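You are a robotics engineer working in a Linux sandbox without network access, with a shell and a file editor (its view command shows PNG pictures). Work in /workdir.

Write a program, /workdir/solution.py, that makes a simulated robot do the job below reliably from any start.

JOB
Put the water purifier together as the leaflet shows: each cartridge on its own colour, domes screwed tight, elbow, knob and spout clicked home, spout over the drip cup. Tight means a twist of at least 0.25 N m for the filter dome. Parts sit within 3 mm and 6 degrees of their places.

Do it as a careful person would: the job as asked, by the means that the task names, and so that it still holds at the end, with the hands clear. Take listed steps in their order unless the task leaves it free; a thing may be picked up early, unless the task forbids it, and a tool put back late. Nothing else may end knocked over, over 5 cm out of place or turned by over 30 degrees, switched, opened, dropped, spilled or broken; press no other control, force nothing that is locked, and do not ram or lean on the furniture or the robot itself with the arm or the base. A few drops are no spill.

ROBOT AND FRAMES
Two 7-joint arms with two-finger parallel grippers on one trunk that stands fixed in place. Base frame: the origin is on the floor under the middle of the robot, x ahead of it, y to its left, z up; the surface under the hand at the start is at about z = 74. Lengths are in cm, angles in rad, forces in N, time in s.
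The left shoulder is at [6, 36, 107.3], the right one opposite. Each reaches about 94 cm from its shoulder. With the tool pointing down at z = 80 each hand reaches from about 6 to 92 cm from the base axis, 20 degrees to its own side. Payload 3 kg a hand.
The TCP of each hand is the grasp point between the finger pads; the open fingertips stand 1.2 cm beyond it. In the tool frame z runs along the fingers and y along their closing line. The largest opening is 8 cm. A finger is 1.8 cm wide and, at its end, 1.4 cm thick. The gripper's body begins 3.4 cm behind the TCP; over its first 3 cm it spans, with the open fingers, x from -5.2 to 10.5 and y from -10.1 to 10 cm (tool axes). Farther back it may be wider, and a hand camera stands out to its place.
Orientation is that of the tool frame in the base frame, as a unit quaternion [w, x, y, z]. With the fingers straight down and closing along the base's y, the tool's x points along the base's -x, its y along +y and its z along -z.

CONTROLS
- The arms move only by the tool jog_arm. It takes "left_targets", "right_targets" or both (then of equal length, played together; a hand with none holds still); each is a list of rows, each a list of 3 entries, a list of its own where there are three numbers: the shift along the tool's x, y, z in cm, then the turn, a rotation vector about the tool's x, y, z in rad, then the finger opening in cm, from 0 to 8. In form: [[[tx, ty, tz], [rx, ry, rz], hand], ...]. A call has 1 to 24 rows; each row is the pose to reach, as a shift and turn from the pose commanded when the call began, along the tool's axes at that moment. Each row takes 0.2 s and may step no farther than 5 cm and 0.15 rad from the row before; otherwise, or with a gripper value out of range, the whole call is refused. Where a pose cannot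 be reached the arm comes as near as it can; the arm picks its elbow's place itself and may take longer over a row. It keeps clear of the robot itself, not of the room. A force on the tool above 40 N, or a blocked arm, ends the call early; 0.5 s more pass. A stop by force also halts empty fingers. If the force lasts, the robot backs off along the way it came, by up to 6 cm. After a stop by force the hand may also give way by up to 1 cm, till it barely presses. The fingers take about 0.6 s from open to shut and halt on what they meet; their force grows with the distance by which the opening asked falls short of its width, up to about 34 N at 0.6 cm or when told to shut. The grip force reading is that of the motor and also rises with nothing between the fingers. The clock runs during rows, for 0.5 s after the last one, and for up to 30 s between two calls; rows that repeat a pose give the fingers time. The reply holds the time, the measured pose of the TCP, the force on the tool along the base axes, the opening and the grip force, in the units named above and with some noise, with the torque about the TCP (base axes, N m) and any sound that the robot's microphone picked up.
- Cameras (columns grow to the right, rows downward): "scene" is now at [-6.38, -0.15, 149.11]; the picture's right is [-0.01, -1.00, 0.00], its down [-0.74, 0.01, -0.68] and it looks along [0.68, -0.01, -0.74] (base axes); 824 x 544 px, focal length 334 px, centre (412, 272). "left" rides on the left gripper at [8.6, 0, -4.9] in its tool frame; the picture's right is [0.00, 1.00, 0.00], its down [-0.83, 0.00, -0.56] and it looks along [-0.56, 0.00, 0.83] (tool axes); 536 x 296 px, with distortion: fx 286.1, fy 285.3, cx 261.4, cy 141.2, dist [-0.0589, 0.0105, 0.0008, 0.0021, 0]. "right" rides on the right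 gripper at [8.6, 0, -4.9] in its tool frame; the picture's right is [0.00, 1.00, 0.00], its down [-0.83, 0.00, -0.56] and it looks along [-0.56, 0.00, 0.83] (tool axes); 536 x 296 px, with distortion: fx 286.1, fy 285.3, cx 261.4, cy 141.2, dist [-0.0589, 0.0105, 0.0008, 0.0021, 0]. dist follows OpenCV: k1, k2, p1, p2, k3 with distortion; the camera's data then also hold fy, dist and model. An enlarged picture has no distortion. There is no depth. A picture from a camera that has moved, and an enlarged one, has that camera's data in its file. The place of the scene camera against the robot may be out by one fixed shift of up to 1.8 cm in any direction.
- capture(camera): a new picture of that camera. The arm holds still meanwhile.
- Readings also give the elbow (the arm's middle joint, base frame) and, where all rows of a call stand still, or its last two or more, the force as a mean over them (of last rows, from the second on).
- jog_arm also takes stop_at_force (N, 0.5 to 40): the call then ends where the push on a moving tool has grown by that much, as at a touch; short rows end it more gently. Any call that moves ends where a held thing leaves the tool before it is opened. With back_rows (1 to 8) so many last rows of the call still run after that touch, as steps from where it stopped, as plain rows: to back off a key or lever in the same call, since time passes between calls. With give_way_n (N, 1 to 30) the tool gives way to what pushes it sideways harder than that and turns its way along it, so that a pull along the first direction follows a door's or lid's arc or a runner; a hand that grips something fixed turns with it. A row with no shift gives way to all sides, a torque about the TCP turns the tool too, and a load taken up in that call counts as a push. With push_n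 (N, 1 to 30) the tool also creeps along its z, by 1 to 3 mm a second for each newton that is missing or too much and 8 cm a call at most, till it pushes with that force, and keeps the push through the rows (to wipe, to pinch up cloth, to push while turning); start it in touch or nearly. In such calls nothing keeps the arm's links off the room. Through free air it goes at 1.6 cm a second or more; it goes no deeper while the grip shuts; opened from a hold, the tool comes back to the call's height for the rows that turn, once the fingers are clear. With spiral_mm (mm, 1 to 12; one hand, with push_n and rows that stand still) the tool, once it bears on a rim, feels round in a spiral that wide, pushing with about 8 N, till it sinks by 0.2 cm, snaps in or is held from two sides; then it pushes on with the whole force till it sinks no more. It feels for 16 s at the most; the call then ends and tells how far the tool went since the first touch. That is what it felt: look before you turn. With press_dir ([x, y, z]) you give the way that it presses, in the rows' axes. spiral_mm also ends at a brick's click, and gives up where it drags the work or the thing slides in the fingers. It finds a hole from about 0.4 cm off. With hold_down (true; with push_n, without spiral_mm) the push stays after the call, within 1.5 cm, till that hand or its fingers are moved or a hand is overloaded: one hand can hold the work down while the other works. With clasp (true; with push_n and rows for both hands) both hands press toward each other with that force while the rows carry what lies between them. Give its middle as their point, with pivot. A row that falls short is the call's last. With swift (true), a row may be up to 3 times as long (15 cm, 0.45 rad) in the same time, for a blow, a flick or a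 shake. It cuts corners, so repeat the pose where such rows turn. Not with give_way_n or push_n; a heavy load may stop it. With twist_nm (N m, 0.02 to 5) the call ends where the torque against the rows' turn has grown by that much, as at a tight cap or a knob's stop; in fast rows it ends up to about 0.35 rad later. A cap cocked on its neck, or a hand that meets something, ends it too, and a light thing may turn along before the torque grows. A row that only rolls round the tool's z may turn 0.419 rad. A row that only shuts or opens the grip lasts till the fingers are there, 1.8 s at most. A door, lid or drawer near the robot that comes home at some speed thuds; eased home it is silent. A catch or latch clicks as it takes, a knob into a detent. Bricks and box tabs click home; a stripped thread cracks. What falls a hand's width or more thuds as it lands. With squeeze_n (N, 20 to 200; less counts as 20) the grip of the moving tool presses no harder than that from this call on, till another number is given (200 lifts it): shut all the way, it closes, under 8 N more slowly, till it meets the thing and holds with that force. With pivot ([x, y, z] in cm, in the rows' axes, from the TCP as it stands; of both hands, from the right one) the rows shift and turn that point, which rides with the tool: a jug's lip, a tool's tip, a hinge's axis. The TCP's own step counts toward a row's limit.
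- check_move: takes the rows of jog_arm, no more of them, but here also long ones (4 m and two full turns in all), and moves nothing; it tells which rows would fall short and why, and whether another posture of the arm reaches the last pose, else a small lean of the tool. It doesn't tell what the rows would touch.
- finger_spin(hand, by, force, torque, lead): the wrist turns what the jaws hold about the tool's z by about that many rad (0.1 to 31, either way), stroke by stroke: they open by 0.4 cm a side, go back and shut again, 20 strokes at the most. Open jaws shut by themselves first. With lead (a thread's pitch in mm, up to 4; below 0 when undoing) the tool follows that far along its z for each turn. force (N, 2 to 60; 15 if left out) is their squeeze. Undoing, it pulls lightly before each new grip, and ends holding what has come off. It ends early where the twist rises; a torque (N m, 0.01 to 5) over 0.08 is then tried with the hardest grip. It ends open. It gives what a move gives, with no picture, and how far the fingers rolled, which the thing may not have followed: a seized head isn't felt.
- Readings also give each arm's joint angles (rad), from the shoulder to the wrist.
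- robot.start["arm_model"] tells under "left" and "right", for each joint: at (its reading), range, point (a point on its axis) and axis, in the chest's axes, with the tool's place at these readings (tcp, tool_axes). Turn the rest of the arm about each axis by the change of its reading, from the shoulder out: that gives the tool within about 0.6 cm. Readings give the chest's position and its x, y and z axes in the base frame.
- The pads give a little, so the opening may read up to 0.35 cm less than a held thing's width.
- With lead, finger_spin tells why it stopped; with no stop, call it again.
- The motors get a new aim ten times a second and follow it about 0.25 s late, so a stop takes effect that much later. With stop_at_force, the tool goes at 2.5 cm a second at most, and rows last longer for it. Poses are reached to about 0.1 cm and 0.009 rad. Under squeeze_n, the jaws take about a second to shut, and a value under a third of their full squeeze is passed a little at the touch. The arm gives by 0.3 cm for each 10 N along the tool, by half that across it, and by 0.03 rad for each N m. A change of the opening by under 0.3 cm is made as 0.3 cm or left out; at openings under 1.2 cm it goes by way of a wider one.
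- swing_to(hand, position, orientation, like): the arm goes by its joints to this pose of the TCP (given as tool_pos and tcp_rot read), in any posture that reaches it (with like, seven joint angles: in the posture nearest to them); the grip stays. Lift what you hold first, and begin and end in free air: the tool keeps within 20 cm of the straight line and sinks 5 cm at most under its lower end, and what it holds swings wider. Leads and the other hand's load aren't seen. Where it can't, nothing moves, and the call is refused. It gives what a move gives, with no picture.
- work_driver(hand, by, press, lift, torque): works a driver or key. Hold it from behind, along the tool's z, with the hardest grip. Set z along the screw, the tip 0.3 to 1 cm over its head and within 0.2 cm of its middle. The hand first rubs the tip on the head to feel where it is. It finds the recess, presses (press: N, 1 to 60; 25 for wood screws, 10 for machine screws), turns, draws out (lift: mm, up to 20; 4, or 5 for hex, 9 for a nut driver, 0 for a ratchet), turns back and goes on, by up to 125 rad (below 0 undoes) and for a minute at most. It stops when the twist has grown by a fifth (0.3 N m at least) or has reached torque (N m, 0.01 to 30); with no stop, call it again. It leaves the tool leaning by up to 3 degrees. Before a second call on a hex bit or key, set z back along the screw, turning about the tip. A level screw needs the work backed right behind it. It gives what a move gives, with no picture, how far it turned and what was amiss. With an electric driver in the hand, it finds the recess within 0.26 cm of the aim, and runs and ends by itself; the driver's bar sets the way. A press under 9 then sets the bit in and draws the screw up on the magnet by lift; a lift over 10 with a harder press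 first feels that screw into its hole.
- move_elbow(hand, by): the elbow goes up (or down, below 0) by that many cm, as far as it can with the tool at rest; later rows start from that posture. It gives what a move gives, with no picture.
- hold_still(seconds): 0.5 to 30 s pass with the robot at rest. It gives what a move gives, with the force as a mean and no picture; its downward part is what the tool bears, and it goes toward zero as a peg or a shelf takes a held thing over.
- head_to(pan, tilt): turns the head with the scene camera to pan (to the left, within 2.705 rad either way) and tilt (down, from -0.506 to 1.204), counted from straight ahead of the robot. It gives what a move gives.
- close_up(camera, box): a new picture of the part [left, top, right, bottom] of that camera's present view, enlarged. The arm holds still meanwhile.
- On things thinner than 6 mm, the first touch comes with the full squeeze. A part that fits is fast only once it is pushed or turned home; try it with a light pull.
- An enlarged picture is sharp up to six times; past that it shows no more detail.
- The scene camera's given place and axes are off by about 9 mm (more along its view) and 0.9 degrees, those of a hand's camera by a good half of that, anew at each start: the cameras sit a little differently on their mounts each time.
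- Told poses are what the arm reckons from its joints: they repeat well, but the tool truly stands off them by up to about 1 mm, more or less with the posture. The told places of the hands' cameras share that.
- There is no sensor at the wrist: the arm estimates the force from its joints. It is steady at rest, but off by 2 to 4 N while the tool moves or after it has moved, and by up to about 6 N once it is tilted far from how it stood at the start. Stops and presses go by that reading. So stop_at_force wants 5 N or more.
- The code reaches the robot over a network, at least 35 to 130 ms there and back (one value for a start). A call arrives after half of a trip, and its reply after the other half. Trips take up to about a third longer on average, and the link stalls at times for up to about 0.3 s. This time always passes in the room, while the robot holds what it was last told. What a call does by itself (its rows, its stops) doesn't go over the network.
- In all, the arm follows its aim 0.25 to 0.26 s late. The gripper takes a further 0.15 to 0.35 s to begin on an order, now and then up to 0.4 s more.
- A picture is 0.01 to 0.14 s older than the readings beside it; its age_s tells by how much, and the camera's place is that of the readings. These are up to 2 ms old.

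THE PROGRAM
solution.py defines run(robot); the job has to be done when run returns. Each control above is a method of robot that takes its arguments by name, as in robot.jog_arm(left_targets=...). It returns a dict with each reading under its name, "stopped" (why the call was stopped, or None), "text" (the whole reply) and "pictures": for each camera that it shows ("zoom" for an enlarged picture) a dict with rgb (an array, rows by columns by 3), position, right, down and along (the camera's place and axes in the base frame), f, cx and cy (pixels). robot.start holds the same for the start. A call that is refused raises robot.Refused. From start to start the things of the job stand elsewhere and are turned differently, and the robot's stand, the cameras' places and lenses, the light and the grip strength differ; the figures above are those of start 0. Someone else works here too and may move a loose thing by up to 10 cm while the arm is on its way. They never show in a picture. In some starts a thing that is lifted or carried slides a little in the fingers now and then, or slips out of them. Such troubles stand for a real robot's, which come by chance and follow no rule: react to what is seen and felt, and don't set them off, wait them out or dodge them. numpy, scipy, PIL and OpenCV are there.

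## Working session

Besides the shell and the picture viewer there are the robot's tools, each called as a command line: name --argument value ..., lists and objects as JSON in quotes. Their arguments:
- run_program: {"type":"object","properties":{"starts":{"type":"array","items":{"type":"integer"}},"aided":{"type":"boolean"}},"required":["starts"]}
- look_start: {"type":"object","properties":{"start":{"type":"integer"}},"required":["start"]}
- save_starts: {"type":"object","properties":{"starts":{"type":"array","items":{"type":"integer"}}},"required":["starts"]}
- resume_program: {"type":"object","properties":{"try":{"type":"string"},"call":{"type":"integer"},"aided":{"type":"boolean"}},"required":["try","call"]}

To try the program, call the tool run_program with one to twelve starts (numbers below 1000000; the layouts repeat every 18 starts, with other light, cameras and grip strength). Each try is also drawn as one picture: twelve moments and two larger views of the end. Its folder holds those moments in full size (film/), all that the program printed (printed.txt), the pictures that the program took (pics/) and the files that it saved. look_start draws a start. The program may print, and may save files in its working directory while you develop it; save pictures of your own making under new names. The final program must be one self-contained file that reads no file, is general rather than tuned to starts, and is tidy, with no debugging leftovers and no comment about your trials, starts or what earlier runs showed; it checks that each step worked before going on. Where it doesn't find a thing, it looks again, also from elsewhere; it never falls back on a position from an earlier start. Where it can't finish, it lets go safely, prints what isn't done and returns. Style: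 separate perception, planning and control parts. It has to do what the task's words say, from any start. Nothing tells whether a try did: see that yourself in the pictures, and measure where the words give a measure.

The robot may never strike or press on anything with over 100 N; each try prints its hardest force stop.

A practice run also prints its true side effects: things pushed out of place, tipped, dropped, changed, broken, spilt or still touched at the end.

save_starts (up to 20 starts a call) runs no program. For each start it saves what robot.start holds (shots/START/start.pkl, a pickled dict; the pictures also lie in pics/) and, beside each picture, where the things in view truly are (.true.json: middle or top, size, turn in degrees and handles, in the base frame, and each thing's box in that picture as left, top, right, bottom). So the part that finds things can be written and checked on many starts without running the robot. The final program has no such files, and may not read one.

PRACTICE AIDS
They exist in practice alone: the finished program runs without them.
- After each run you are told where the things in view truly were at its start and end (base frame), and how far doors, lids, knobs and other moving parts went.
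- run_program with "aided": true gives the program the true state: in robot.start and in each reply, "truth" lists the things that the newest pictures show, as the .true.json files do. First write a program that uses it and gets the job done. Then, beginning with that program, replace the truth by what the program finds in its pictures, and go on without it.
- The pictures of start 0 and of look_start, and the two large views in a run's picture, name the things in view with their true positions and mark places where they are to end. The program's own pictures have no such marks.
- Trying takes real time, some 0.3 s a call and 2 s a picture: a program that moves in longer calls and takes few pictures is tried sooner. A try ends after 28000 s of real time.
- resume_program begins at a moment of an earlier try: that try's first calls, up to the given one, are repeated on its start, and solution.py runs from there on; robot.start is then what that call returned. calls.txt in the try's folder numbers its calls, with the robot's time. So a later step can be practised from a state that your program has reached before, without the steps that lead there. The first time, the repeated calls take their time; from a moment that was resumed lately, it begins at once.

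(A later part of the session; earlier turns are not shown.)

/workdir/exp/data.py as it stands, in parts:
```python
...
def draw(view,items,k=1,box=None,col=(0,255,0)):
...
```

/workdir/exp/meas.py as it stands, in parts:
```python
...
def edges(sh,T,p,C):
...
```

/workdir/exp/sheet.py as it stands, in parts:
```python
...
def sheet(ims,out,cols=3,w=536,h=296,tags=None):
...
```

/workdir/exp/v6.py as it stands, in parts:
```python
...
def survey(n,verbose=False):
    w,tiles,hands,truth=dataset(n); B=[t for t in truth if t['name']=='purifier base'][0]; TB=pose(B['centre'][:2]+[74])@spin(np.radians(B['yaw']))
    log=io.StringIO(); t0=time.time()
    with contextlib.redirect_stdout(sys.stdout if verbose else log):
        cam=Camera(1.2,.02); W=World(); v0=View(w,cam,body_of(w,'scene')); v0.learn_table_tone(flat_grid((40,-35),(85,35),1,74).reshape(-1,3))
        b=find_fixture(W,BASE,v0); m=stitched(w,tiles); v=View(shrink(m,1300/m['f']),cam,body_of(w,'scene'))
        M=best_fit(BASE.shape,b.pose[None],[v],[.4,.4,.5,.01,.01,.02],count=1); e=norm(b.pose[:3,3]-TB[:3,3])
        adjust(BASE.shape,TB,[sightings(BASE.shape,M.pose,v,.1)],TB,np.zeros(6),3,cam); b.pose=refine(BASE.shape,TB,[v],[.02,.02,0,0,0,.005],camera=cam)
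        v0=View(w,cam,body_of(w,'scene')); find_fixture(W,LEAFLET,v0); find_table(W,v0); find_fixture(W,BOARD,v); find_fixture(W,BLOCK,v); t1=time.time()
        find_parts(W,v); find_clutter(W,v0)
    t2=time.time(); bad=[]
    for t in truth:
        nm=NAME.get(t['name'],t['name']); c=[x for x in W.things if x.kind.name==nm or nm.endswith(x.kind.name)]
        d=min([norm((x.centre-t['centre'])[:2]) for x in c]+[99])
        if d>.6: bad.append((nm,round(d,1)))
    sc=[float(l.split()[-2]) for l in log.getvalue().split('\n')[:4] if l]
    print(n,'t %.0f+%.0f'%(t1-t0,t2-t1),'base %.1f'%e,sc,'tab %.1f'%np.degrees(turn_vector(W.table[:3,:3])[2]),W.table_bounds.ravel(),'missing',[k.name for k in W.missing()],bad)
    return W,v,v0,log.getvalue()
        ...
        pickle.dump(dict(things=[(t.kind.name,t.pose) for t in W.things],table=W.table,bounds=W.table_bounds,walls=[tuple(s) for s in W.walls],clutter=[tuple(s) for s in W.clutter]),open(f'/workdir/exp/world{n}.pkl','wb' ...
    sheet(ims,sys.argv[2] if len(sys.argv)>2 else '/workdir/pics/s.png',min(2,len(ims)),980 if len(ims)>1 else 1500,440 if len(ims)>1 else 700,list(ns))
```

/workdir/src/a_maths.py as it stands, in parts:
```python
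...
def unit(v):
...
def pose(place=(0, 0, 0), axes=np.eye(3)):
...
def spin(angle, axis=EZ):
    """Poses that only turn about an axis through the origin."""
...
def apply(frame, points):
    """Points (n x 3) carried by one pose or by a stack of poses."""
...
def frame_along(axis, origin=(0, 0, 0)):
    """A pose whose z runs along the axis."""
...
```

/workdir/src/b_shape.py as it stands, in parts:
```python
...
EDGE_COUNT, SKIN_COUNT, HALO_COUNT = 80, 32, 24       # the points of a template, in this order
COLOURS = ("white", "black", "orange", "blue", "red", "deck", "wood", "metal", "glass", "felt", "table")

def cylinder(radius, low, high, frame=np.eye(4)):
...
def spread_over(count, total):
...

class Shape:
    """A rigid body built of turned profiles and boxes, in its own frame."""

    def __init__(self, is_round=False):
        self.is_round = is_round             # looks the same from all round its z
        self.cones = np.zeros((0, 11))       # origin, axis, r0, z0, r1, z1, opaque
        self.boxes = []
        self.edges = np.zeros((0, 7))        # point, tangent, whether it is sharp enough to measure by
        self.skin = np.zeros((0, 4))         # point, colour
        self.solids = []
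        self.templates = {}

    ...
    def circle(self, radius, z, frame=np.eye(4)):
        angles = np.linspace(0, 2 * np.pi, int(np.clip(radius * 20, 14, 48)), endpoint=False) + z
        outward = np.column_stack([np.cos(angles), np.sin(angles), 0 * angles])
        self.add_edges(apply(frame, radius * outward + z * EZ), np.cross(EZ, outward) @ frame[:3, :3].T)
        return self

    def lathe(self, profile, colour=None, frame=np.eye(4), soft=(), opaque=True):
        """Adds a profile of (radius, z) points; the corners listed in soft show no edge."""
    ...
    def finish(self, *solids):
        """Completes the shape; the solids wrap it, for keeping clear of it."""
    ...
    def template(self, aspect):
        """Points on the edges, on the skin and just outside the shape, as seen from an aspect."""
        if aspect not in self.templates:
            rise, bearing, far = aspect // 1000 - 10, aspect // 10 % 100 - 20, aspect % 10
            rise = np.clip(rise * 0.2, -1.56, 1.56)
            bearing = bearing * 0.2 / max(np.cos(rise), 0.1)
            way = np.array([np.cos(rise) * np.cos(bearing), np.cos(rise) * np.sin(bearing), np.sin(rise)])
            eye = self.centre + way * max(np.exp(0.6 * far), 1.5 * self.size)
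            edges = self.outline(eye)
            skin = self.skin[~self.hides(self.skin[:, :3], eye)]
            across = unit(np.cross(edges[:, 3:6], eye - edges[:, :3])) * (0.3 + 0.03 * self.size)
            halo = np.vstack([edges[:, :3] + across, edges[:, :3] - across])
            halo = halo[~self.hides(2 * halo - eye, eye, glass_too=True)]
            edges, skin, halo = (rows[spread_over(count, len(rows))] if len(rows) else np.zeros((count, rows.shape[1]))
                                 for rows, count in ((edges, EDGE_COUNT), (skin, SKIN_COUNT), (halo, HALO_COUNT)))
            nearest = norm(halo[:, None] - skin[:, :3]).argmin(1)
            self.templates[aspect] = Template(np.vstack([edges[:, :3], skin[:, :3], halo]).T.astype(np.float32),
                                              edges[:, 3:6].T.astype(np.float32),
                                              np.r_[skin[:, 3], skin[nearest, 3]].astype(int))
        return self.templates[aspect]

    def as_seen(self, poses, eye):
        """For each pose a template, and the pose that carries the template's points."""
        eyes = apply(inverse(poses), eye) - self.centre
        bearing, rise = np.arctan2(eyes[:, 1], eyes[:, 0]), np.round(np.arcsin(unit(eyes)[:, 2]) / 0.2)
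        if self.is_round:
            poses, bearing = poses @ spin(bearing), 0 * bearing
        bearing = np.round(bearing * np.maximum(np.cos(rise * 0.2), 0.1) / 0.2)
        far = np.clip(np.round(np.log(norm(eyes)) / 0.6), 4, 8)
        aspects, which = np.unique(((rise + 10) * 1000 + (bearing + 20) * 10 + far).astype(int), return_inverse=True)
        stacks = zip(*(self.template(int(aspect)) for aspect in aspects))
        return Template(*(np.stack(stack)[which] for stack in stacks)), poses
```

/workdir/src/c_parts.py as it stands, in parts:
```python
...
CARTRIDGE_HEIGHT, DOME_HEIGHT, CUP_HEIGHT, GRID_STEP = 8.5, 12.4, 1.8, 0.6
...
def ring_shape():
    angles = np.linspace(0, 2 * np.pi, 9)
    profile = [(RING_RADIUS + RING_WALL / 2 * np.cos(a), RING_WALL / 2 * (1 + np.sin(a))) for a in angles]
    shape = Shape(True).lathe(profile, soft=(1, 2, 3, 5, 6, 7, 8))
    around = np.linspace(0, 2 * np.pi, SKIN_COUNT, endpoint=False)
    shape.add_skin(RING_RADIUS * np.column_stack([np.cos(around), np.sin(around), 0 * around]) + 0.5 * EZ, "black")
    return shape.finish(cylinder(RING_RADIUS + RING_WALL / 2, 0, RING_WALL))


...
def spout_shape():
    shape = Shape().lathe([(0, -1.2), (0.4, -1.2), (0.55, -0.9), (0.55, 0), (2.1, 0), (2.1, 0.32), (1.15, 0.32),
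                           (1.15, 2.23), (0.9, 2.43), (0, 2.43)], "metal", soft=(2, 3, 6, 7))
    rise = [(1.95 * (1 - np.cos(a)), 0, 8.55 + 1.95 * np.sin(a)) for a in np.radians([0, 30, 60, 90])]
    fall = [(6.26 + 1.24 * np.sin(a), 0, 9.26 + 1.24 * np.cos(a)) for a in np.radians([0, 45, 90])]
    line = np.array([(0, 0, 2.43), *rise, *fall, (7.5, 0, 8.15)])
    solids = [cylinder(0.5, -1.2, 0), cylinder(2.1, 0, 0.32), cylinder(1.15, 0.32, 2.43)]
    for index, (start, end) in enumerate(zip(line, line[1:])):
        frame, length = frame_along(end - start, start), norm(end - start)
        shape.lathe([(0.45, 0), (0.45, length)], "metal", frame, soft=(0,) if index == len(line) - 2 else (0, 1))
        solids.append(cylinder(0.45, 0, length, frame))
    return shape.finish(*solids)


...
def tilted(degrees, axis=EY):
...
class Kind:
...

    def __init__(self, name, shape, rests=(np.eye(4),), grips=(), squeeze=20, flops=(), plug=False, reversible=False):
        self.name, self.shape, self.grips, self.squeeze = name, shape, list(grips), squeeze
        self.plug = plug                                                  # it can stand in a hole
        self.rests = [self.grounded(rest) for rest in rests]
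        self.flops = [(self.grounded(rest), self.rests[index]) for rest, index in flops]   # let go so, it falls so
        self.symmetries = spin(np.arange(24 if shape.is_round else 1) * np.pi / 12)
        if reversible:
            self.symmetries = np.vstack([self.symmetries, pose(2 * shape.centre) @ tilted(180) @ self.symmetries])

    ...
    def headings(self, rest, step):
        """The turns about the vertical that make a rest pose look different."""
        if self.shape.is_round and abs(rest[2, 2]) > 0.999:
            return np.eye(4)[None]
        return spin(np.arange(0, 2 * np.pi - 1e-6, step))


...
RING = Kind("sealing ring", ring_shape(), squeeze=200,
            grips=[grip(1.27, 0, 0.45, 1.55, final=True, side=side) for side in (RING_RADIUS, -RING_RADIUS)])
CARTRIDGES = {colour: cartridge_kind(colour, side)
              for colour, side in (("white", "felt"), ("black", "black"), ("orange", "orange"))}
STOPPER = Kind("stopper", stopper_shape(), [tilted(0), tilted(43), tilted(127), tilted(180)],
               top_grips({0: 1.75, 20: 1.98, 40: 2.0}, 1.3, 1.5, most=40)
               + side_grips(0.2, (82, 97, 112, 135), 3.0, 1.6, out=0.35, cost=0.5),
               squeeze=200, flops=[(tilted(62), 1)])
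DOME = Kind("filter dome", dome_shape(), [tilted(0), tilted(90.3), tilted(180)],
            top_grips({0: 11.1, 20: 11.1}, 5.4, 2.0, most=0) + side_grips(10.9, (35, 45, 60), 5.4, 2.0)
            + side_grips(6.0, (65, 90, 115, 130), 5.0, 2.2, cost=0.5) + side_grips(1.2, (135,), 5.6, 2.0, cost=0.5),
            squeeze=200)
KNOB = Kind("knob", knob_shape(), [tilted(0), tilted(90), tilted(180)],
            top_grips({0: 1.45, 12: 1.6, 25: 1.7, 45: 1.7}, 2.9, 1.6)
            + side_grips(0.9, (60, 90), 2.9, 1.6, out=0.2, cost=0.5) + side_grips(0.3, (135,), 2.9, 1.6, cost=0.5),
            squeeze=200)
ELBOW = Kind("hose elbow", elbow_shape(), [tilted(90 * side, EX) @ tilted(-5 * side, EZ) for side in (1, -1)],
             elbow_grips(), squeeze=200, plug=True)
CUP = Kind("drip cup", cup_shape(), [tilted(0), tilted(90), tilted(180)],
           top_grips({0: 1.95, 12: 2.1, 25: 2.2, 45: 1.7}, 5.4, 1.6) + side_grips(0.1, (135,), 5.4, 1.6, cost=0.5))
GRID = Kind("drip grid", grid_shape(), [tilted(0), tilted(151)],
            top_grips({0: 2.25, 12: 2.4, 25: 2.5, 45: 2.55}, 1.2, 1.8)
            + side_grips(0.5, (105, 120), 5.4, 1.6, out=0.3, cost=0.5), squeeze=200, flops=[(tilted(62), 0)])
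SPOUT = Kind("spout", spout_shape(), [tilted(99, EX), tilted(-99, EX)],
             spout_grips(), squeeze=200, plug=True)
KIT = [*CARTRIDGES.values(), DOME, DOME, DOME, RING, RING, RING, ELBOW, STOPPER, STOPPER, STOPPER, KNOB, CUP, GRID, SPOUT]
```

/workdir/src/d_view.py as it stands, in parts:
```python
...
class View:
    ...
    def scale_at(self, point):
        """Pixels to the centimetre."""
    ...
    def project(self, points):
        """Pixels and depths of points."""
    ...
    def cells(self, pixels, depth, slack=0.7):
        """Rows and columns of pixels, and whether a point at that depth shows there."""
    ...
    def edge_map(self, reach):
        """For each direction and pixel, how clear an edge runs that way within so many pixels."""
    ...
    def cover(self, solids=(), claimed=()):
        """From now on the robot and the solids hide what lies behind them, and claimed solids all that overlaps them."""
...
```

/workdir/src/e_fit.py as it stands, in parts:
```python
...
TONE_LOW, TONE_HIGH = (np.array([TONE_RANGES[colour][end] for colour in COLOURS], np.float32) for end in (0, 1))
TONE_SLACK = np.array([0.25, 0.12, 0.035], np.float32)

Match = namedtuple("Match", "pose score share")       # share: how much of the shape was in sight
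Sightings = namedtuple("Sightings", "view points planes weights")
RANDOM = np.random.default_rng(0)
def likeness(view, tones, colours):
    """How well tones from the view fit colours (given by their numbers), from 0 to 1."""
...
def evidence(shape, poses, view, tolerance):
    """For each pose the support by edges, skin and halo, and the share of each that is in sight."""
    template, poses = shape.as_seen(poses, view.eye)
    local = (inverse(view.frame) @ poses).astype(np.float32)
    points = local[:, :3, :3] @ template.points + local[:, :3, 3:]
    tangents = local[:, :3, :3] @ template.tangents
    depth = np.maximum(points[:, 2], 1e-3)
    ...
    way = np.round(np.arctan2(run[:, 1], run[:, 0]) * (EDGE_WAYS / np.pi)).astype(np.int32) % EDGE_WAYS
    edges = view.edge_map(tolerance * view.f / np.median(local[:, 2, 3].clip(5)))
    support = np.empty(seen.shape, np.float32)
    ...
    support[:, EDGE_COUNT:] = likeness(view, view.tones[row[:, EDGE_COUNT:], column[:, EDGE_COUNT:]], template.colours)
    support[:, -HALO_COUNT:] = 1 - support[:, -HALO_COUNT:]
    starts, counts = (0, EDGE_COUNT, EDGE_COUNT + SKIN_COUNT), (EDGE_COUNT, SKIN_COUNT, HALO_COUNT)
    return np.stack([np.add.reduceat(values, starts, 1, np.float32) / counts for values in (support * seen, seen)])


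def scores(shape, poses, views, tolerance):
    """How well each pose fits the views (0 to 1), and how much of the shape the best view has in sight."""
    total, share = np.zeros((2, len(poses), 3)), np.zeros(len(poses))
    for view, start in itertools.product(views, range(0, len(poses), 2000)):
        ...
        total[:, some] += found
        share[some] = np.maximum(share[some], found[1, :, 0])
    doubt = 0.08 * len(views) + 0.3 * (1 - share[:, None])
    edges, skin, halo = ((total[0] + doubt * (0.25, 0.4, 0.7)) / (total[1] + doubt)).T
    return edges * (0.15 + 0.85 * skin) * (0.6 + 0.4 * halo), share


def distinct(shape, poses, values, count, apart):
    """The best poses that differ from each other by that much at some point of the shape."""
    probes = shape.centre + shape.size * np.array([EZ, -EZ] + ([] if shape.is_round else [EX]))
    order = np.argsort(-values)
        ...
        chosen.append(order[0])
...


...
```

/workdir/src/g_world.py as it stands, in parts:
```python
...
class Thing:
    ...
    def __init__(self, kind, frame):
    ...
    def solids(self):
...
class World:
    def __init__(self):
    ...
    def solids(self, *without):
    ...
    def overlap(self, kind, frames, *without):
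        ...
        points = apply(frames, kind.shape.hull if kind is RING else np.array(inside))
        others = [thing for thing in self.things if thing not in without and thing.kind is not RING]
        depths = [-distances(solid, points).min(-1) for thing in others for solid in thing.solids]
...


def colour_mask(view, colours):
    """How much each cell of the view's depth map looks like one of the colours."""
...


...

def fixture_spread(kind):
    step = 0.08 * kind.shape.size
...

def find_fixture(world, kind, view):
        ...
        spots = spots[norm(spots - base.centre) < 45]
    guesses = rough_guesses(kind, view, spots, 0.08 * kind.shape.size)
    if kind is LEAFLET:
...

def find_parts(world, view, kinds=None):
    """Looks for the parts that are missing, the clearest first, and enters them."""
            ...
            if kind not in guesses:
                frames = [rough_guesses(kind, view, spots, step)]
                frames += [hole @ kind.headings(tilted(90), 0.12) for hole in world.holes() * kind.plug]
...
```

```bash
cd /workdir; python3 - <<'E'
import re
def sub(f,a,b,n=1):
    s=open(f).read(); assert s.count(a)>=1,(f,a); open(f,'w').write(s.replace(a,b) if n==0 else s.replace(a,b,n))
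f='src/b_shape.py'
sub(f,'''    def __init__(self, is_round=False):
        self.is_round = is_round             # looks the same from all round its z
''','''    def __init__(self, fold=1):
        self.fold = fold                     # how often its looks repeat round its z
''')
sub(f,'COLOURS = (','ROUND = 360                                           # the fold of a shape that is simply round\nCOLOURS = (')
sub(f,'''        if self.is_round:
            poses, bearing = poses @ spin(bearing), 0 * bearing
        bearing = np.round(bearing * ''','''        repeats = np.round(bearing * self.fold / (2 * np.pi)) * 2 * np.pi / self.fold
        poses, bearing = poses @ spin(repeats), np.round((bearing - repeats) * ''')
sub(f,'int(np.clip(radius * 20, 14, 48))','int(np.clip(radius * 20, 8, 48))')
f='src/c_parts.py'
sub(f,'Shape(True)','Shape(ROUND)',0)
sub(f,'''    return Shape(ROUND).lathe(profile, "metal", soft=(1, 2, 5, 6)).finish(
        cylinder(2.3, 0, GRID_STEP), cylinder(2.7, GRID_STEP, 0.9), cylinder(0.6, 0.9, 2.15))''','''    shape = Shape(12).lathe(profile, "metal", soft=(1, 2, 5, 6))
    for frame, z in itertools.product(spin(np.arange(12) * np.pi / 6), (0, 0.9)):
        shape.circle(0.22, z, frame @ pose((1.47, 0, 0)))
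    return shape.finish(cylinder(2.3, 0, GRID_STEP), cylinder(2.7, GRID_STEP, 0.9), cylinder(0.6, 0.9, 2.15))''')
sub(f,'24 if shape.is_round else 1','24 if shape.fold > 1 else 1')
sub(f,'''        if self.shape.is_round and abs(rest[2, 2]) > 0.999:
            return np.eye(4)[None]
        return spin(np.arange(0, 2 * np.pi - 1e-6, step))''','''        fold = self.shape.fold if abs(rest[2, 2]) > 0.999 else 1
        return spin(np.arange(0, 2 * np.pi / fold - 1e-6, step))''')
f='src/e_fit.py'
sub(f,'([] if shape.is_round else [EX])','([] if shape.fold > 1 else [EX])')
sub(f,'''    support[:, -HALO_COUNT:] = 1 - support[:, -HALO_COUNT:]
''','''    support[:, EDGE_COUNT:] = np.maximum(np.abs(support[:, EDGE_COUNT:] - (np.arange(SKIN_COUNT + HALO_COUNT) >= SKIN_COUNT)),
                                         SHEEN[template.colours])
''')
sub(f,'''TONE_SLACK = np''','''SHEEN = np.float32([{"metal": 0.7, "glass": 0.5, "white": 0.2}.get(colour, 0) for colour in COLOURS])   # takes any tone
TONE_SLACK = np''')
f='src/g_world.py'
s=open(f).read()
a=s.index('def colour_mask'); b=s.index('def fixture_spread')
s=s[:a]+'''def colour_mask(view, colour, reach):
    """At half size, how much the picture has of the colour within so many pixels. Metal shows by its edges."""
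    if COLOURS[colour] == "metal":
        return view.edge_map(reach).max(0)[1::2, 1::2] / np.float32(255)
    return cv2.dilate(likeness(view, view.tones[1::2, 1::2], colour), np.ones((int(reach / 2) + 1,) * 2, np.uint8))


def rough_guesses(kind, view, spots, step, count=15000):
    """The rest poses on the spots at which the view has most of the kind's colours."""
    shape, scale = kind.shape, view.scale_at(spots.mean(0))
    probes = shape.skin[spread_over(14, len(shape.skin))]
    colours, which = np.unique(probes[:, 3].astype(int), return_inverse=True)
    masks = np.stack([colour_mask(view, colour, 0.8 * step * scale) for colour in colours])
    masks = np.maximum(masks, 0.5 * SHEEN[colours, None, None])
    amount = cv2.blur(masks.max(0) - masks.min(), (int(0.75 * shape.size * scale) + 1,) * 2)
    found = []
    for rest in kind.rests:
        row, column, _ = view.cells(*view.project(spots + apply(rest, shape.centre)))
        near = spots[amount[row // 2 - 1, column // 2 - 1] > 0.05]
        for frame in kind.headings(rest, min(0.25, 1.4 * step / shape.size)) @ rest:
            row, column, seen = view.cells(*view.project(near[:, None] + apply(frame, probes[:, :3])))
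            values = np.where(seen, masks[which, row // 2 - 1, column // 2 - 1], 0.4).mean(1) * (seen.mean(1) > 0.3)
            found.append((values[values > 0.5], near[values > 0.5], frame))
    values = np.concatenate([values for values, _, _ in found])
    least = np.quantile(values, 1 - count / len(values)) if len(values) > count else 0
    return np.concatenate([pose(places[values + 0.05 * RANDOM.normal(size=len(values)) >= least]) @ frame
                           for values, places, frame in found])


'''+s[b:]
s=s.replace('others = [thing for thing in self.things if thing not in without and thing.kind is not RING]','others = [thing for thing in self.things if thing not in without and (thing.kind is not RING or kind is CUP)]')
open(f,'w').write(s)
sub('src/c_parts.py','KIT = [*CARTRIDGES.values(), DOME, DOME, DOME, RING, RING, RING, ELBOW, STOPPER, STOPPER, STOPPER, KNOB, CUP, GRID, SPOUT]','KIT = [*CARTRIDGES.values(), *[DOME] * 3, *[RING] * 3, ELBOW, *[STOPPER] * 3, KNOB, CUP, GRID, SPOUT]')
E
cd exp; export OMP_NUM_THREADS=1 OPENBLAS_NUM_THREADS=1; cat > all6.sh <<'E'
export OMP_NUM_THREADS=1 OPENBLAS_NUM_THREADS=1; cd /workdir/exp
python3 v6.py "range(0,18,2)" /workdir/pics/a.png > /tmp/a.txt 2>&1 &
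python3 v6.py "range(1,18,2)" /workdir/pics/b.png > /tmp/b.txt 2>&1; wait; cat /tmp/a.txt /tmp/b.txt
E
sed -i "s/bad.append((nm,round(d,1)))/bad.append((nm,round(float(d),1)))/; s/,'tab %.1f'%np.degrees(turn_vector(W.table\[:3,:3\])\[2\]),W.table_bounds.ravel(),/,/" v6.py; bash all6.sh; for n in 0 1 3 4 6 7 14 15; do echo -n "$n: "; grep -E "grid|spout" /tmp/log$n.txt | tr -s ' ' | tr '\n' ';'; echo; done
```

```text
0 t 5+17 base 2.6 [0.33, 0.45, 0.5, 0.5] missing [] [('stopper', 18.6)]
2 t 4+17 base 2.0 [0.36, 0.44, 0.34, 0.43] missing [] [('drip grid', 49.6)]
4 t 4+16 base 3.0 [0.29, 0.45, 0.54, 0.51] missing ['filter dome'] [('drip grid', 45.7), ('filter dome', 11.2)]
6 t 5+16 base 2.1 [0.31, 0.53, 0.71, 0.47] missing [] [('drip grid', 39.4)]
8 t 4+16 base 0.6 [0.28, 0.42, 0.48, 0.5] missing ['spout'] [('stopper', 1.0), ('drip grid', 47.5)]
10 t 4+15 base 0.8 [0.32, 0.47, 0.71, 0.51] missing [] [('drip grid', 21.8)]
12 t 4+15 base 1.6 [0.29, 0.51, 0.65, 0.52] missing ['stopper'] [('stopper', 18.5), ('drip grid', 37.5)]
14 t 4+17 base 2.4 [0.3, 0.45, 0.67, 0.31] missing ['spout'] [('drip cup', 33.3), ('drip grid', 45.0), ('spout', 99.0)]
16 t 4+15 base 1.5 [0.32, 0.46, 0.5, 0.52] missing [] []
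1 t 5+17 base 1.1 [0.27, 0.48, 0.57, 0.46] missing ['drip cup', 'drip grid'] [('drip cup', 99.0)]
3 t 5+18 base 1.9 [0.33, 0.49, 0.72, 0.42] missing ['spout'] [('drip grid', 40.8)]
5 t 5+16 base 2.2 [0.28, 0.47, 0.64, 0.48] missing [] [('stopper', 0.8)]
7 t 4+16 base 0.9 [0.32, 0.49, 0.7, 0.42] missing [] [('drip grid', 47.3)]
9 t 4+16 base 1.8 [0.3, 0.46, 0.69, 0.44] missing [] [('stopper', 35.5), ('drip grid', 40.0)]
11 t 4+16 base 1.0 [0.27, 0.49, 0.36, 0.39] missing [] [('drip grid', 27.4)]
13 t 4+15 base 2.2 [0.32, 0.48, 0.64, 0.5] missing ['filter dome', 'filter dome'] [('stopper', 1.0), ('filter dome', 13.3), ('filter dome', 17.2), ('drip grid', 93.4)]
15 t 4+16 base 2.9 [0.35, 0.47, 0.72, 0.43] missing ['stopper', 'stopper', 'drip grid', 'spout'] [('stopper', 20.3), ('drip grid', 99.0), ('spout', 99.0)]
17 t 4+16 base 0.9 [0.37, 0.43, 0.33, 0.46] missing [] []
0:  drip grid 0.51 1.00 [ 69.7 -39. 75.1]; spout 0.31 0.78 [60.2 23. 75.4]; spout 0.30 0.78 [60.2 23. 75.4]; spout 0.31 0.78 [60.2 23. 75.4];
1:  drip grid 0.19 0.95 [67.9 -4.8 75.2]; spout 0.30 0.93 [71.5 -2.6 75.4]; drip grid 0.19 0.97 [67.9 -4.3 75.2]; spout 0.29 0.93 [71.6 -2.5 75.3]; drip grid 0.21 0.97 [68. -5.5 75.2]; spout 0.29 0.93 [71.5 -2.6 75.4];
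3:  drip grid 0.54 0.97 [ 77.3 -17.8 75.2]; spout 0.19 1.00 [66.4 20.5 77.5]; spout 0.19 1.00 [65. 19.9 77.5]; spout 0.17 0.71 [76.4 11.5 75.4];
4:  drip grid 0.53 0.97 [ 79.3 -33. 75.3]; spout 0.29 0.99 [80.9 5. 77.5]; spout 0.28 0.99 [80.9 5. 77.5]; spout 0.28 0.99 [80.9 5. 77.5];
6:  drip grid 0.55 1.00 [ 71.9 -39.2 78.1]; spout 0.34 1.00 [61.8 6.3 75.4]; spout 0.34 1.00 [61.8 6.3 75.4]; spout 0.33 1.00 [61.8 6.3 75.4];
7:  drip grid 0.55 0.99 [ 74.5 -29.7 75.3]; spout 0.33 1.00 [ 42.9 -19. 76.9]; spout 0.32 1.00 [ 42.9 -19. 76.9]; spout 0.37 0.94 [ 42.9 -19. 77.1];
14:  drip grid 0.53 0.97 [ 74.9 -32.6 75.2]; spout 0.25 0.94 [68.8 3.5 77.5]; spout 0.25 0.95 [68.8 3.5 77.5]; spout 0.24 0.96 [68.9 3.5 77.5];
15:  drip grid 0.18 1.00 [ 59.6 -15.3 78. ]; spout 0.23 0.95 [64.4 9.1 75.3]; drip grid 0.18 1.00 [ 59.6 -15.3 78. ]; spout 0.22 0.95 [64.4 9.2 75.4]; drip grid 0.18 1.00 [ 59.6 -15.3 78. ]; spout 0.22 0.94 [64.4 9.1 75.4];
```

```bash
cd /workdir/exp; export OMP_NUM_THREADS=1 OPENBLAS_NUM_THREADS=1; cat > v9.py <<'E'
from v6 import *
names=sys.argv[2].split(','); ims=[]; lab=[]
for n in eval(sys.argv[1]):
    W,v,v0,log=survey(n)
    for t in W.things:
        if not any(k in t.kind.name for k in names): continue
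        c=v.project(t.centre)[0]; r=t.kind.shape.size*v.scale_at(t.centre)*1.15; k=165/r
        m=draw(v,[(t.kind.shape,t.pose)],k,[*(c-r),*(c+r)]); v.cover(W.solids(t))
        e=evidence(t.kind.shape,t.pose[None],v,.1); cv2.putText(m,str((e[0,0]/e[1,0]).round(2)),(5,320),0,.6,(255,255,0),1); ims.append(m); lab.append(n)
sheet(ims,'/workdir/pics/s.png',6,330,330,lab)
E
python3 v9.py "[7,4,6]" grid,spout
```

```text
7 t 5+17 base 0.9 [0.32, 0.49, 0.7, 0.42] missing [] [('drip grid', 45.9)]
4 t 4+15 base 3.0 [0.28, 0.45, 0.54, 0.51] missing ['filter dome', 'spout'] [('drip grid', 45.4), ('filter dome', 11.2)]
6 t 4+16 base 2.1 [0.31, 0.53, 0.71, 0.47] missing ['filter dome', 'filter dome'] [('drip grid', 40.6), ('filter dome', 26.5), ('filter dome', 18.3)]
```

View /workdir/pics/s.png

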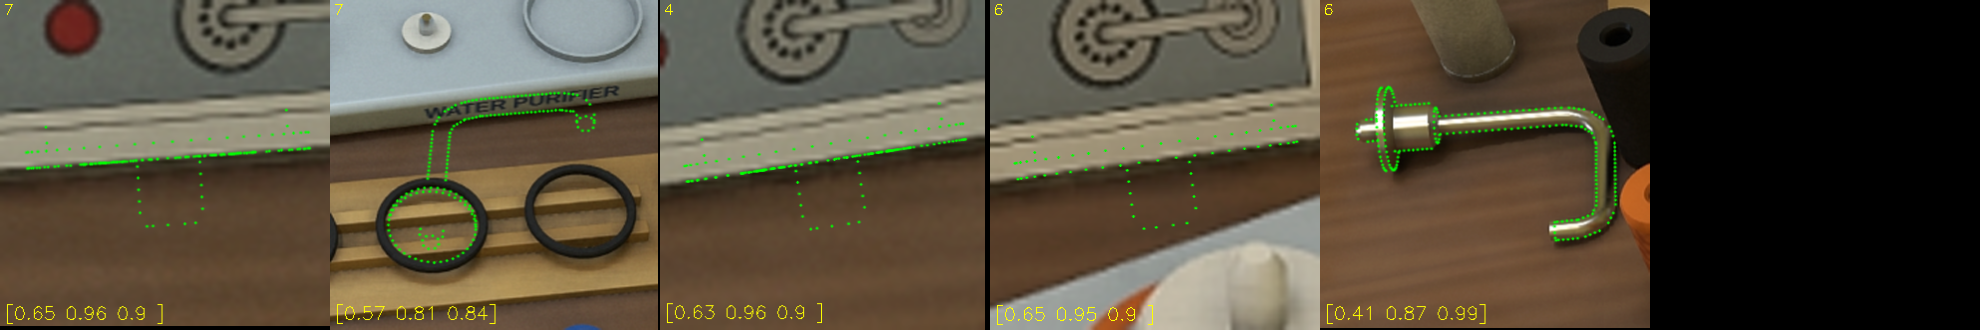

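```bash
cd /workdir; cat > exp/ed.py <<'E'
def sub(f,a,b,n=1):
    f='/workdir/src/'+f if '/' not in f else f
    s=open(f).read(); assert s.count(a)>=1,(f,a); open(f,'w').write(s.replace(a,b) if n==0 else s.replace(a,b,n))
def between(f,a,b,new):
    f='/workdir/src/'+f if '/' not in f else f
    s=open(f).read(); i=s.index(a); j=s.index(b,i) if b else len(s); open(f,'w').write(s[:i]+new+s[j:])
E
cd exp; python3 - <<'E'
from ed import *
sub('b_shape.py','''class Shape:''','''def evenly_seen(rows, eye, count):
    """So many of the rows, whose points lie as far apart as they can when seen from the eye."""
    if not len(rows):
        return np.zeros((count, rows.shape[1]))
    rays = unit(rows[:, :3] - eye)
    closeness, chosen = np.full(len(rows), -1.0), []
    for _ in range(min(count, len(rows))):
        chosen.append(closeness.argmin())
        closeness = np.maximum(closeness, rays @ rays[chosen[-1]])
    return rows[chosen][spread_over(count, len(chosen))]


class Shape:''')
sub('b_shape.py','''            edges, skin, halo = (rows[spread_over(count, len(rows))] if len(rows) else np.zeros((count, rows.shape[1]))
                                 for rows, count in ((edges, EDGE_COUNT), (skin, SKIN_COUNT), (halo, HALO_COUNT)))
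''','''            edges, skin, halo = (evenly_seen(rows, eye, count)
                                 for rows, count in ((edges, EDGE_COUNT), (skin, SKIN_COUNT), (halo, HALO_COUNT)))
''')
between('g_world.py','''    values = np.concatenate([values for values, _, _ in found])''','def fixture_spread','''    values, places = (np.concatenate([entry[i] for entry in found]) for i in (0, 1))
    turns = np.repeat(np.arange(len(found)), [len(entry[0]) for entry in found])
    patches = np.floor(places / (4 * step)) @ (1e6, 1e3, 1)
    order = np.lexsort((-values - 0.02 * RANDOM.random(len(values)), patches))
    rank = np.arange(len(order)) - np.searchsorted(patches[order], patches[order])
    best = order[np.argsort((rank + 3) / values[order] ** 4)[:count]]
    return pose(places[best]) @ np.array([entry[2] for entry in found])[turns[best]]


''')
sub('g_world.py','count=15000','count=20000')
E
bash all6.sh;  for n in 0 1 3 4 6 7 14 15; do echo -n "$n: "; grep -E "grid|spout" /tmp/log$n.txt | tail -n 4| tr -s ' ' | tr '\n' ';'; echo; done
```

```text
0 t 5+18 base 2.6 [0.36, 0.47, 0.49, 0.48] missing [] [('drip grid', 73.8), ('stopper', 18.6)]
2 t 4+16 base 2.0 [0.45, 0.46, 0.51, 0.42] missing [] [('drip grid', 53.6)]
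4 t 4+17 base 3.0 [0.3, 0.48, 0.54, 0.5] missing [] [('drip grid', 90.8)]
6 t 5+17 base 2.1 [0.41, 0.53, 0.7, 0.47] missing ['filter dome'] [('drip grid', 40.8), ('filter dome', 8.1)]
8 t 4+16 base 0.6 [0.34, 0.46, 0.54, 0.5] missing [] [('stopper', 1.0)]
10 t 4+16 base 0.8 [0.37, 0.48, 0.72, 0.5] missing ['drip grid'] [('drip grid', 99.0)]
12 t 4+16 base 1.6 [0.36, 0.53, 0.69, 0.51] missing [] [('stopper', 18.5)]
14 t 4+16 base 2.4 [0.35, 0.47, 0.72, 0.31] missing ['spout'] [('drip cup', 40.6), ('drip grid', 1.8), ('spout', 99.0)]
16 t 4+12 base 1.5 [0.4, 0.46, 0.53, 0.51] missing [] []
1 t 6+18 base 1.1 [0.33, 0.48, 0.63, 0.46] missing ['stopper', 'drip grid'] []
3 t 5+16 base 1.9 [0.4, 0.46, 0.74, 0.42] missing ['spout'] []
5 t 5+17 base 2.3 [0.3, 0.46, 0.71, 0.49] missing ['drip grid'] [('drip grid', 99.0)]
7 t 5+17 base 0.9 [0.3, 0.5, 0.7, 0.43] missing ['spout'] [('drip grid', 2.0)]
9 t 4+16 base 1.8 [0.37, 0.4, 0.68, 0.43] missing [] [('stopper', 35.3)]
11 t 3+17 base 1.0 [0.31, 0.5, 0.49, 0.38] missing [] []
13 t 4+16 base 2.2 [0.35, 0.47, 0.69, 0.5] missing [] [('stopper', 1.0), ('drip grid', 57.4)]
15 t 4+17 base 2.9 [0.36, 0.45, 0.75, 0.43] missing ['stopper', 'stopper', 'drip grid', 'spout'] [('stopper', 20.3), ('drip grid', 99.0), ('spout', 99.0)]
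17 t 3+13 base 0.9 [0.42, 0.45, 0.53, 0.45] missing ['spout'] [('drip grid', 49.9)]
0:  drip grid 0.36 0.97 [102.2 36.1 75.2]; spout 0.34 0.74 [60.2 23. 75.4]; drip grid 0.52 0.99 [103.8 26.5 75.2]; spout 0.30 0.75 [60.1 23. 75.4];
1:  drip grid 0.24 1.00 [ 53.4 -33.1 78. ]; spout 0.31 0.95 [71.5 -2.6 75.4]; drip grid 0.24 1.00 [ 53.4 -33.1 78. ]; spout 0.31 0.95 [71.6 -2.6 75.3];
3:  drip grid 0.53 1.00 [ 45.9 -43.9 75.1]; spout 0.23 0.69 [ 81.4 -19.7 75.4]; spout 0.25 0.70 [ 81.4 -19.6 75.4]; spout 0.21 0.66 [ 81.1 -16.9 75.4];
4:  spout 0.31 0.94 [83.6 5.4 75.4]; drip grid 0.48 0.97 [106.3 5. 75.2]; spout 0.31 0.95 [83.6 5.4 75.4]; spout 0.31 0.95 [83.6 5.4 75.4];
6:  drip grid 0.28 0.93 [ 74.6 -42.3 75.2]; spout 0.32 0.99 [61.8 6.3 75.4]; drip grid 0.29 0.91 [ 74.7 -41.7 75.2]; spout 0.33 1.00 [61.8 6.3 75.4];
7:  drip grid 0.51 1.00 [ 32. -52.2 75.2]; spout 0.24 0.66 [ 78. -33.3 75.4]; spout 0.24 0.66 [ 78.2 -30.6 75.4]; spout 0.25 0.66 [ 78.2 -30.6 75.4];
14:  spout 0.26 0.66 [ 78.7 -31.5 75.4]; drip grid 0.50 1.00 [ 34.6 -54.1 75.2]; spout 0.26 0.66 [ 78.8 -31.6 75.4]; spout 0.24 0.66 [ 78.8 -31.4 75.4];
15:  drip grid 0.21 1.00 [ 57.8 -34.9 78. ]; spout 0.26 0.91 [65.6 9.2 75.3]; drip grid 0.22 1.00 [ 57.8 -34.8 78. ]; spout 0.28 0.93 [65.4 9.2 75.2];
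```

```bash
cd /workdir/exp; python3 - <<'E'
from ed import *
sub('b_shape.py','''    return rows[chosen][spread_over(count, len(chosen))]
''','''    x, y, _ = ((rays[chosen] - rays[chosen].mean(0)) @ frame_along(rays.mean(0))[:3, :3]).T
    return rows[chosen][np.argsort(np.arctan2(y, x))][spread_over(count, len(chosen))]
''')
sub('b_shape.py','"""So many of the rows, whose points lie as far apart as they can when seen from the eye."""','"""So many of the rows, whose points lie as far apart as they can when seen from the eye, in order round it."""')
sub('e_fit.py','''    starts, counts = (0, EDGE_COUNT, EDGE_COUNT + SKIN_COUNT), (EDGE_COUNT, SKIN_COUNT, HALO_COUNT)
    return np.stack([np.add.reduceat(values, starts, 1, np.float32) / counts for values in (support * seen, seen)])''','''    return np.stack([np.add.reduceat(values, GROUPS[:-1], 1, np.float32) / np.diff(GROUPS) for values in (support * seen, seen)])''')
sub('e_fit.py','''Match = namedtuple''','''GROUPS = np.r_[np.arange(0, EDGE_COUNT + 1, 16), EDGE_COUNT + SKIN_COUNT, EDGE_COUNT + SKIN_COUNT + HALO_COUNT]

Match = namedtuple''')
sub('e_fit.py','''    total, share = np.zeros((2, len(poses), 3)), np.zeros(len(poses))''','''    total, share = np.zeros((2, len(poses), len(GROUPS) - 1)), np.zeros(len(poses))''')
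sub('e_fit.py','found[1, :, 0])','found[1, :, :-2].mean(1))')
sub('e_fit.py','''    edges, skin, halo = ((total[0] + doubt * (0.25, 0.4, 0.7)) / (total[1] + doubt)).T
    return edges * (0.15''','''    *sectors, skin, halo = ((total[0] + doubt * (0.3, 0.3, 0.3, 0.3, 0.3, 0.4, 0.7)) / (total[1] + doubt)).T
    edges = np.exp(np.mean(np.log(np.add(sectors, 0.03)), 0)) - 0.03
    return edges * (0.15''')
sub('e_fit.py','view.edge_map(tolerance * view.f','view.edge_map(np.hypot(tolerance, shape.blur) * view.f')
sub('e_fit.py','the support by edges, skin and halo','the support by each sector of the edges, by skin and by halo')
sub('b_shape.py','''    def __init__(self, fold=1):
''','''    def __init__(self, fold=1, blur=0.0):
        self.blur = blur                     # how far from its outline its edges may show, as on bright metal
''')
sub('c_parts.py','''    shape = Shape().lathe([(0, -1.2), (0.4, -1.2), (0.55, -0.9)''','''    shape = Shape(blur=0.3).lathe([(0, -1.2), (0.4, -1.2), (0.55, -0.9)''')
sub('c_parts.py','''grips=(), squeeze=20, flops=(), plug=False, reversible=False):''','''grips=(), squeeze=20, usual=1, flops=(), plug=False,
                 reversible=False):''')
sub('c_parts.py','''        self.flops = [''','''        self.usual_rests = self.rests[:usual]                             # the others come about only by a fall
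        self.flops = [''')
sub('c_parts.py','squeeze=200, flops=[(tilted(62), 1)])','squeeze=200, usual=3, flops=[(tilted(62), 1)])')
sub('c_parts.py','''2.0, cost=0.5),
            squeeze=200)
KNOB''','''2.0, cost=0.5),
            squeeze=200, usual=2)
KNOB''')
sub('c_parts.py','squeeze=200, plug=True','squeeze=200, usual=2, plug=True',0)
sub('g_world.py','def rough_guesses(kind, view, spots, step, count=20000):','def rough_guesses(kind, rests, view, spots, step, count=20000):')
sub('g_world.py','    for rest in kind.rests:\n        row','    for rest in rests:\n        row')
sub('g_world.py','rough_guesses(kind, view, spots, 0.08','rough_guesses(kind, kind.rests, view, spots, 0.08')
sub('g_world.py','[rough_guesses(kind, view, spots, step)]','[rough_guesses(kind, kind.rests if fallen else kind.usual_rests, view, spots, step)]')
sub('g_world.py','def find_parts(world, view, kinds=None):','def find_parts(world, view, fallen=False):')
sub('/workdir/exp/v9.py','(e[0,0]/e[1,0]).round(2)','(10*e[0,0]/(e[1,0]+1e-9)).round().astype(int)')
E
bash all6.sh;  for n in 0 1 3 4 6 7 14 15; do echo -n "$n: "; grep -E "grid|spout" /tmp/log$n.txt | tail -n 4| tr -s ' ' | tr '\n' ';'; echo; done
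```

```text
0 t 4+10 base 2.6 [0.35, 0.41, 0.5, 0.47] missing ['stopper'] [('stopper', 18.6)]
2 t 3+9 base 2.0 [0.42, 0.36, 0.51, 0.4] missing [] []
4 t 3+9 base 3.0 [0.28, 0.46, 0.54, 0.49] missing [] []
6 t 3+9 base 2.1 [0.41, 0.47, 0.7, 0.46] missing ['filter dome'] [('filter dome', 8.1)]
8 t 3+9 base 0.6 [0.3, 0.42, 0.53, 0.51] missing [] []
10 t 3+9 base 0.8 [0.37, 0.42, 0.72, 0.48] missing [] []
12 t 3+9 base 1.6 [0.35, 0.47, 0.69, 0.49] missing [] [('stopper', 18.5)]
14 t 3+9 base 2.4 [0.34, 0.42, 0.72, 0.28] missing [] [('drip cup', 40.6), ('spout', 1.5)]
16 t 3+9 base 1.5 [0.4, 0.44, 0.55, 0.49] missing [] []
1 t 4+10 base 1.1 [0.33, 0.44, 0.62, 0.43] missing [] [('drip cup', 49.3)]
3 t 3+9 base 1.9 [0.39, 0.44, 0.74, 0.39] missing [] []
5 t 3+9 base 2.2 [0.28, 0.41, 0.7, 0.51] missing [] []
7 t 3+10 base 0.9 [0.29, 0.47, 0.7, 0.4] missing [] []
9 t 3+10 base 1.9 [0.37, 0.34, 0.68, 0.41] missing [] []
11 t 3+10 base 1.1 [0.3, 0.39, 0.48, 0.37] missing [] []
13 t 3+10 base 2.2 [0.33, 0.41, 0.68, 0.48] missing [] [('drip grid', 40.6)]
15 t 3+9 base 2.9 [0.35, 0.4, 0.75, 0.42] missing ['stopper'] [('stopper', 20.3), ('spout', 0.7)]
17 t 3+9 base 0.9 [0.41, 0.36, 0.53, 0.44] missing [] []
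0:  drip grid 0.57 1.00 [ 69.7 -39. 75.1]; spout 0.60 0.74 [60.2 23. 75.4];
1:  drip grid 0.44 1.00 [ 32.8 -23.6 76.6]; spout 0.65 0.95 [71.5 -2.5 75.4]; drip grid 0.45 1.00 [ 32.8 -23.6 76.6];
3:  drip grid 0.54 1.00 [ 45.9 -43.9 75.1]; spout 0.51 1.00 [65.5 20.1 77.5];
4:  drip grid 0.55 1.00 [ 41. -58. 75.1]; spout 0.64 0.95 [83.6 5.4 75.4];
6:  drip grid 0.51 1.00 [ 37.5 -58.7 75.1]; spout 0.70 0.99 [61.6 6.3 75.4];
7:  drip grid 0.56 1.00 [ 33.7 -53.4 75.1]; spout 0.44 1.00 [ 76.6 -51.8 75.4]; spout 0.43 1.00 [65.5 36. 75.4];
14:  drip grid 0.53 1.00 [ 36. -55.3 75.1]; spout 0.67 1.00 [71.1 5.3 77.6];
15:  drip grid 0.40 0.76 [ 35.8 -59.2 75.1]; spout 0.67 1.00 [65.4 9. 75.3]; drip grid 0.45 0.76 [ 35.7 -59.2 75.1];
```

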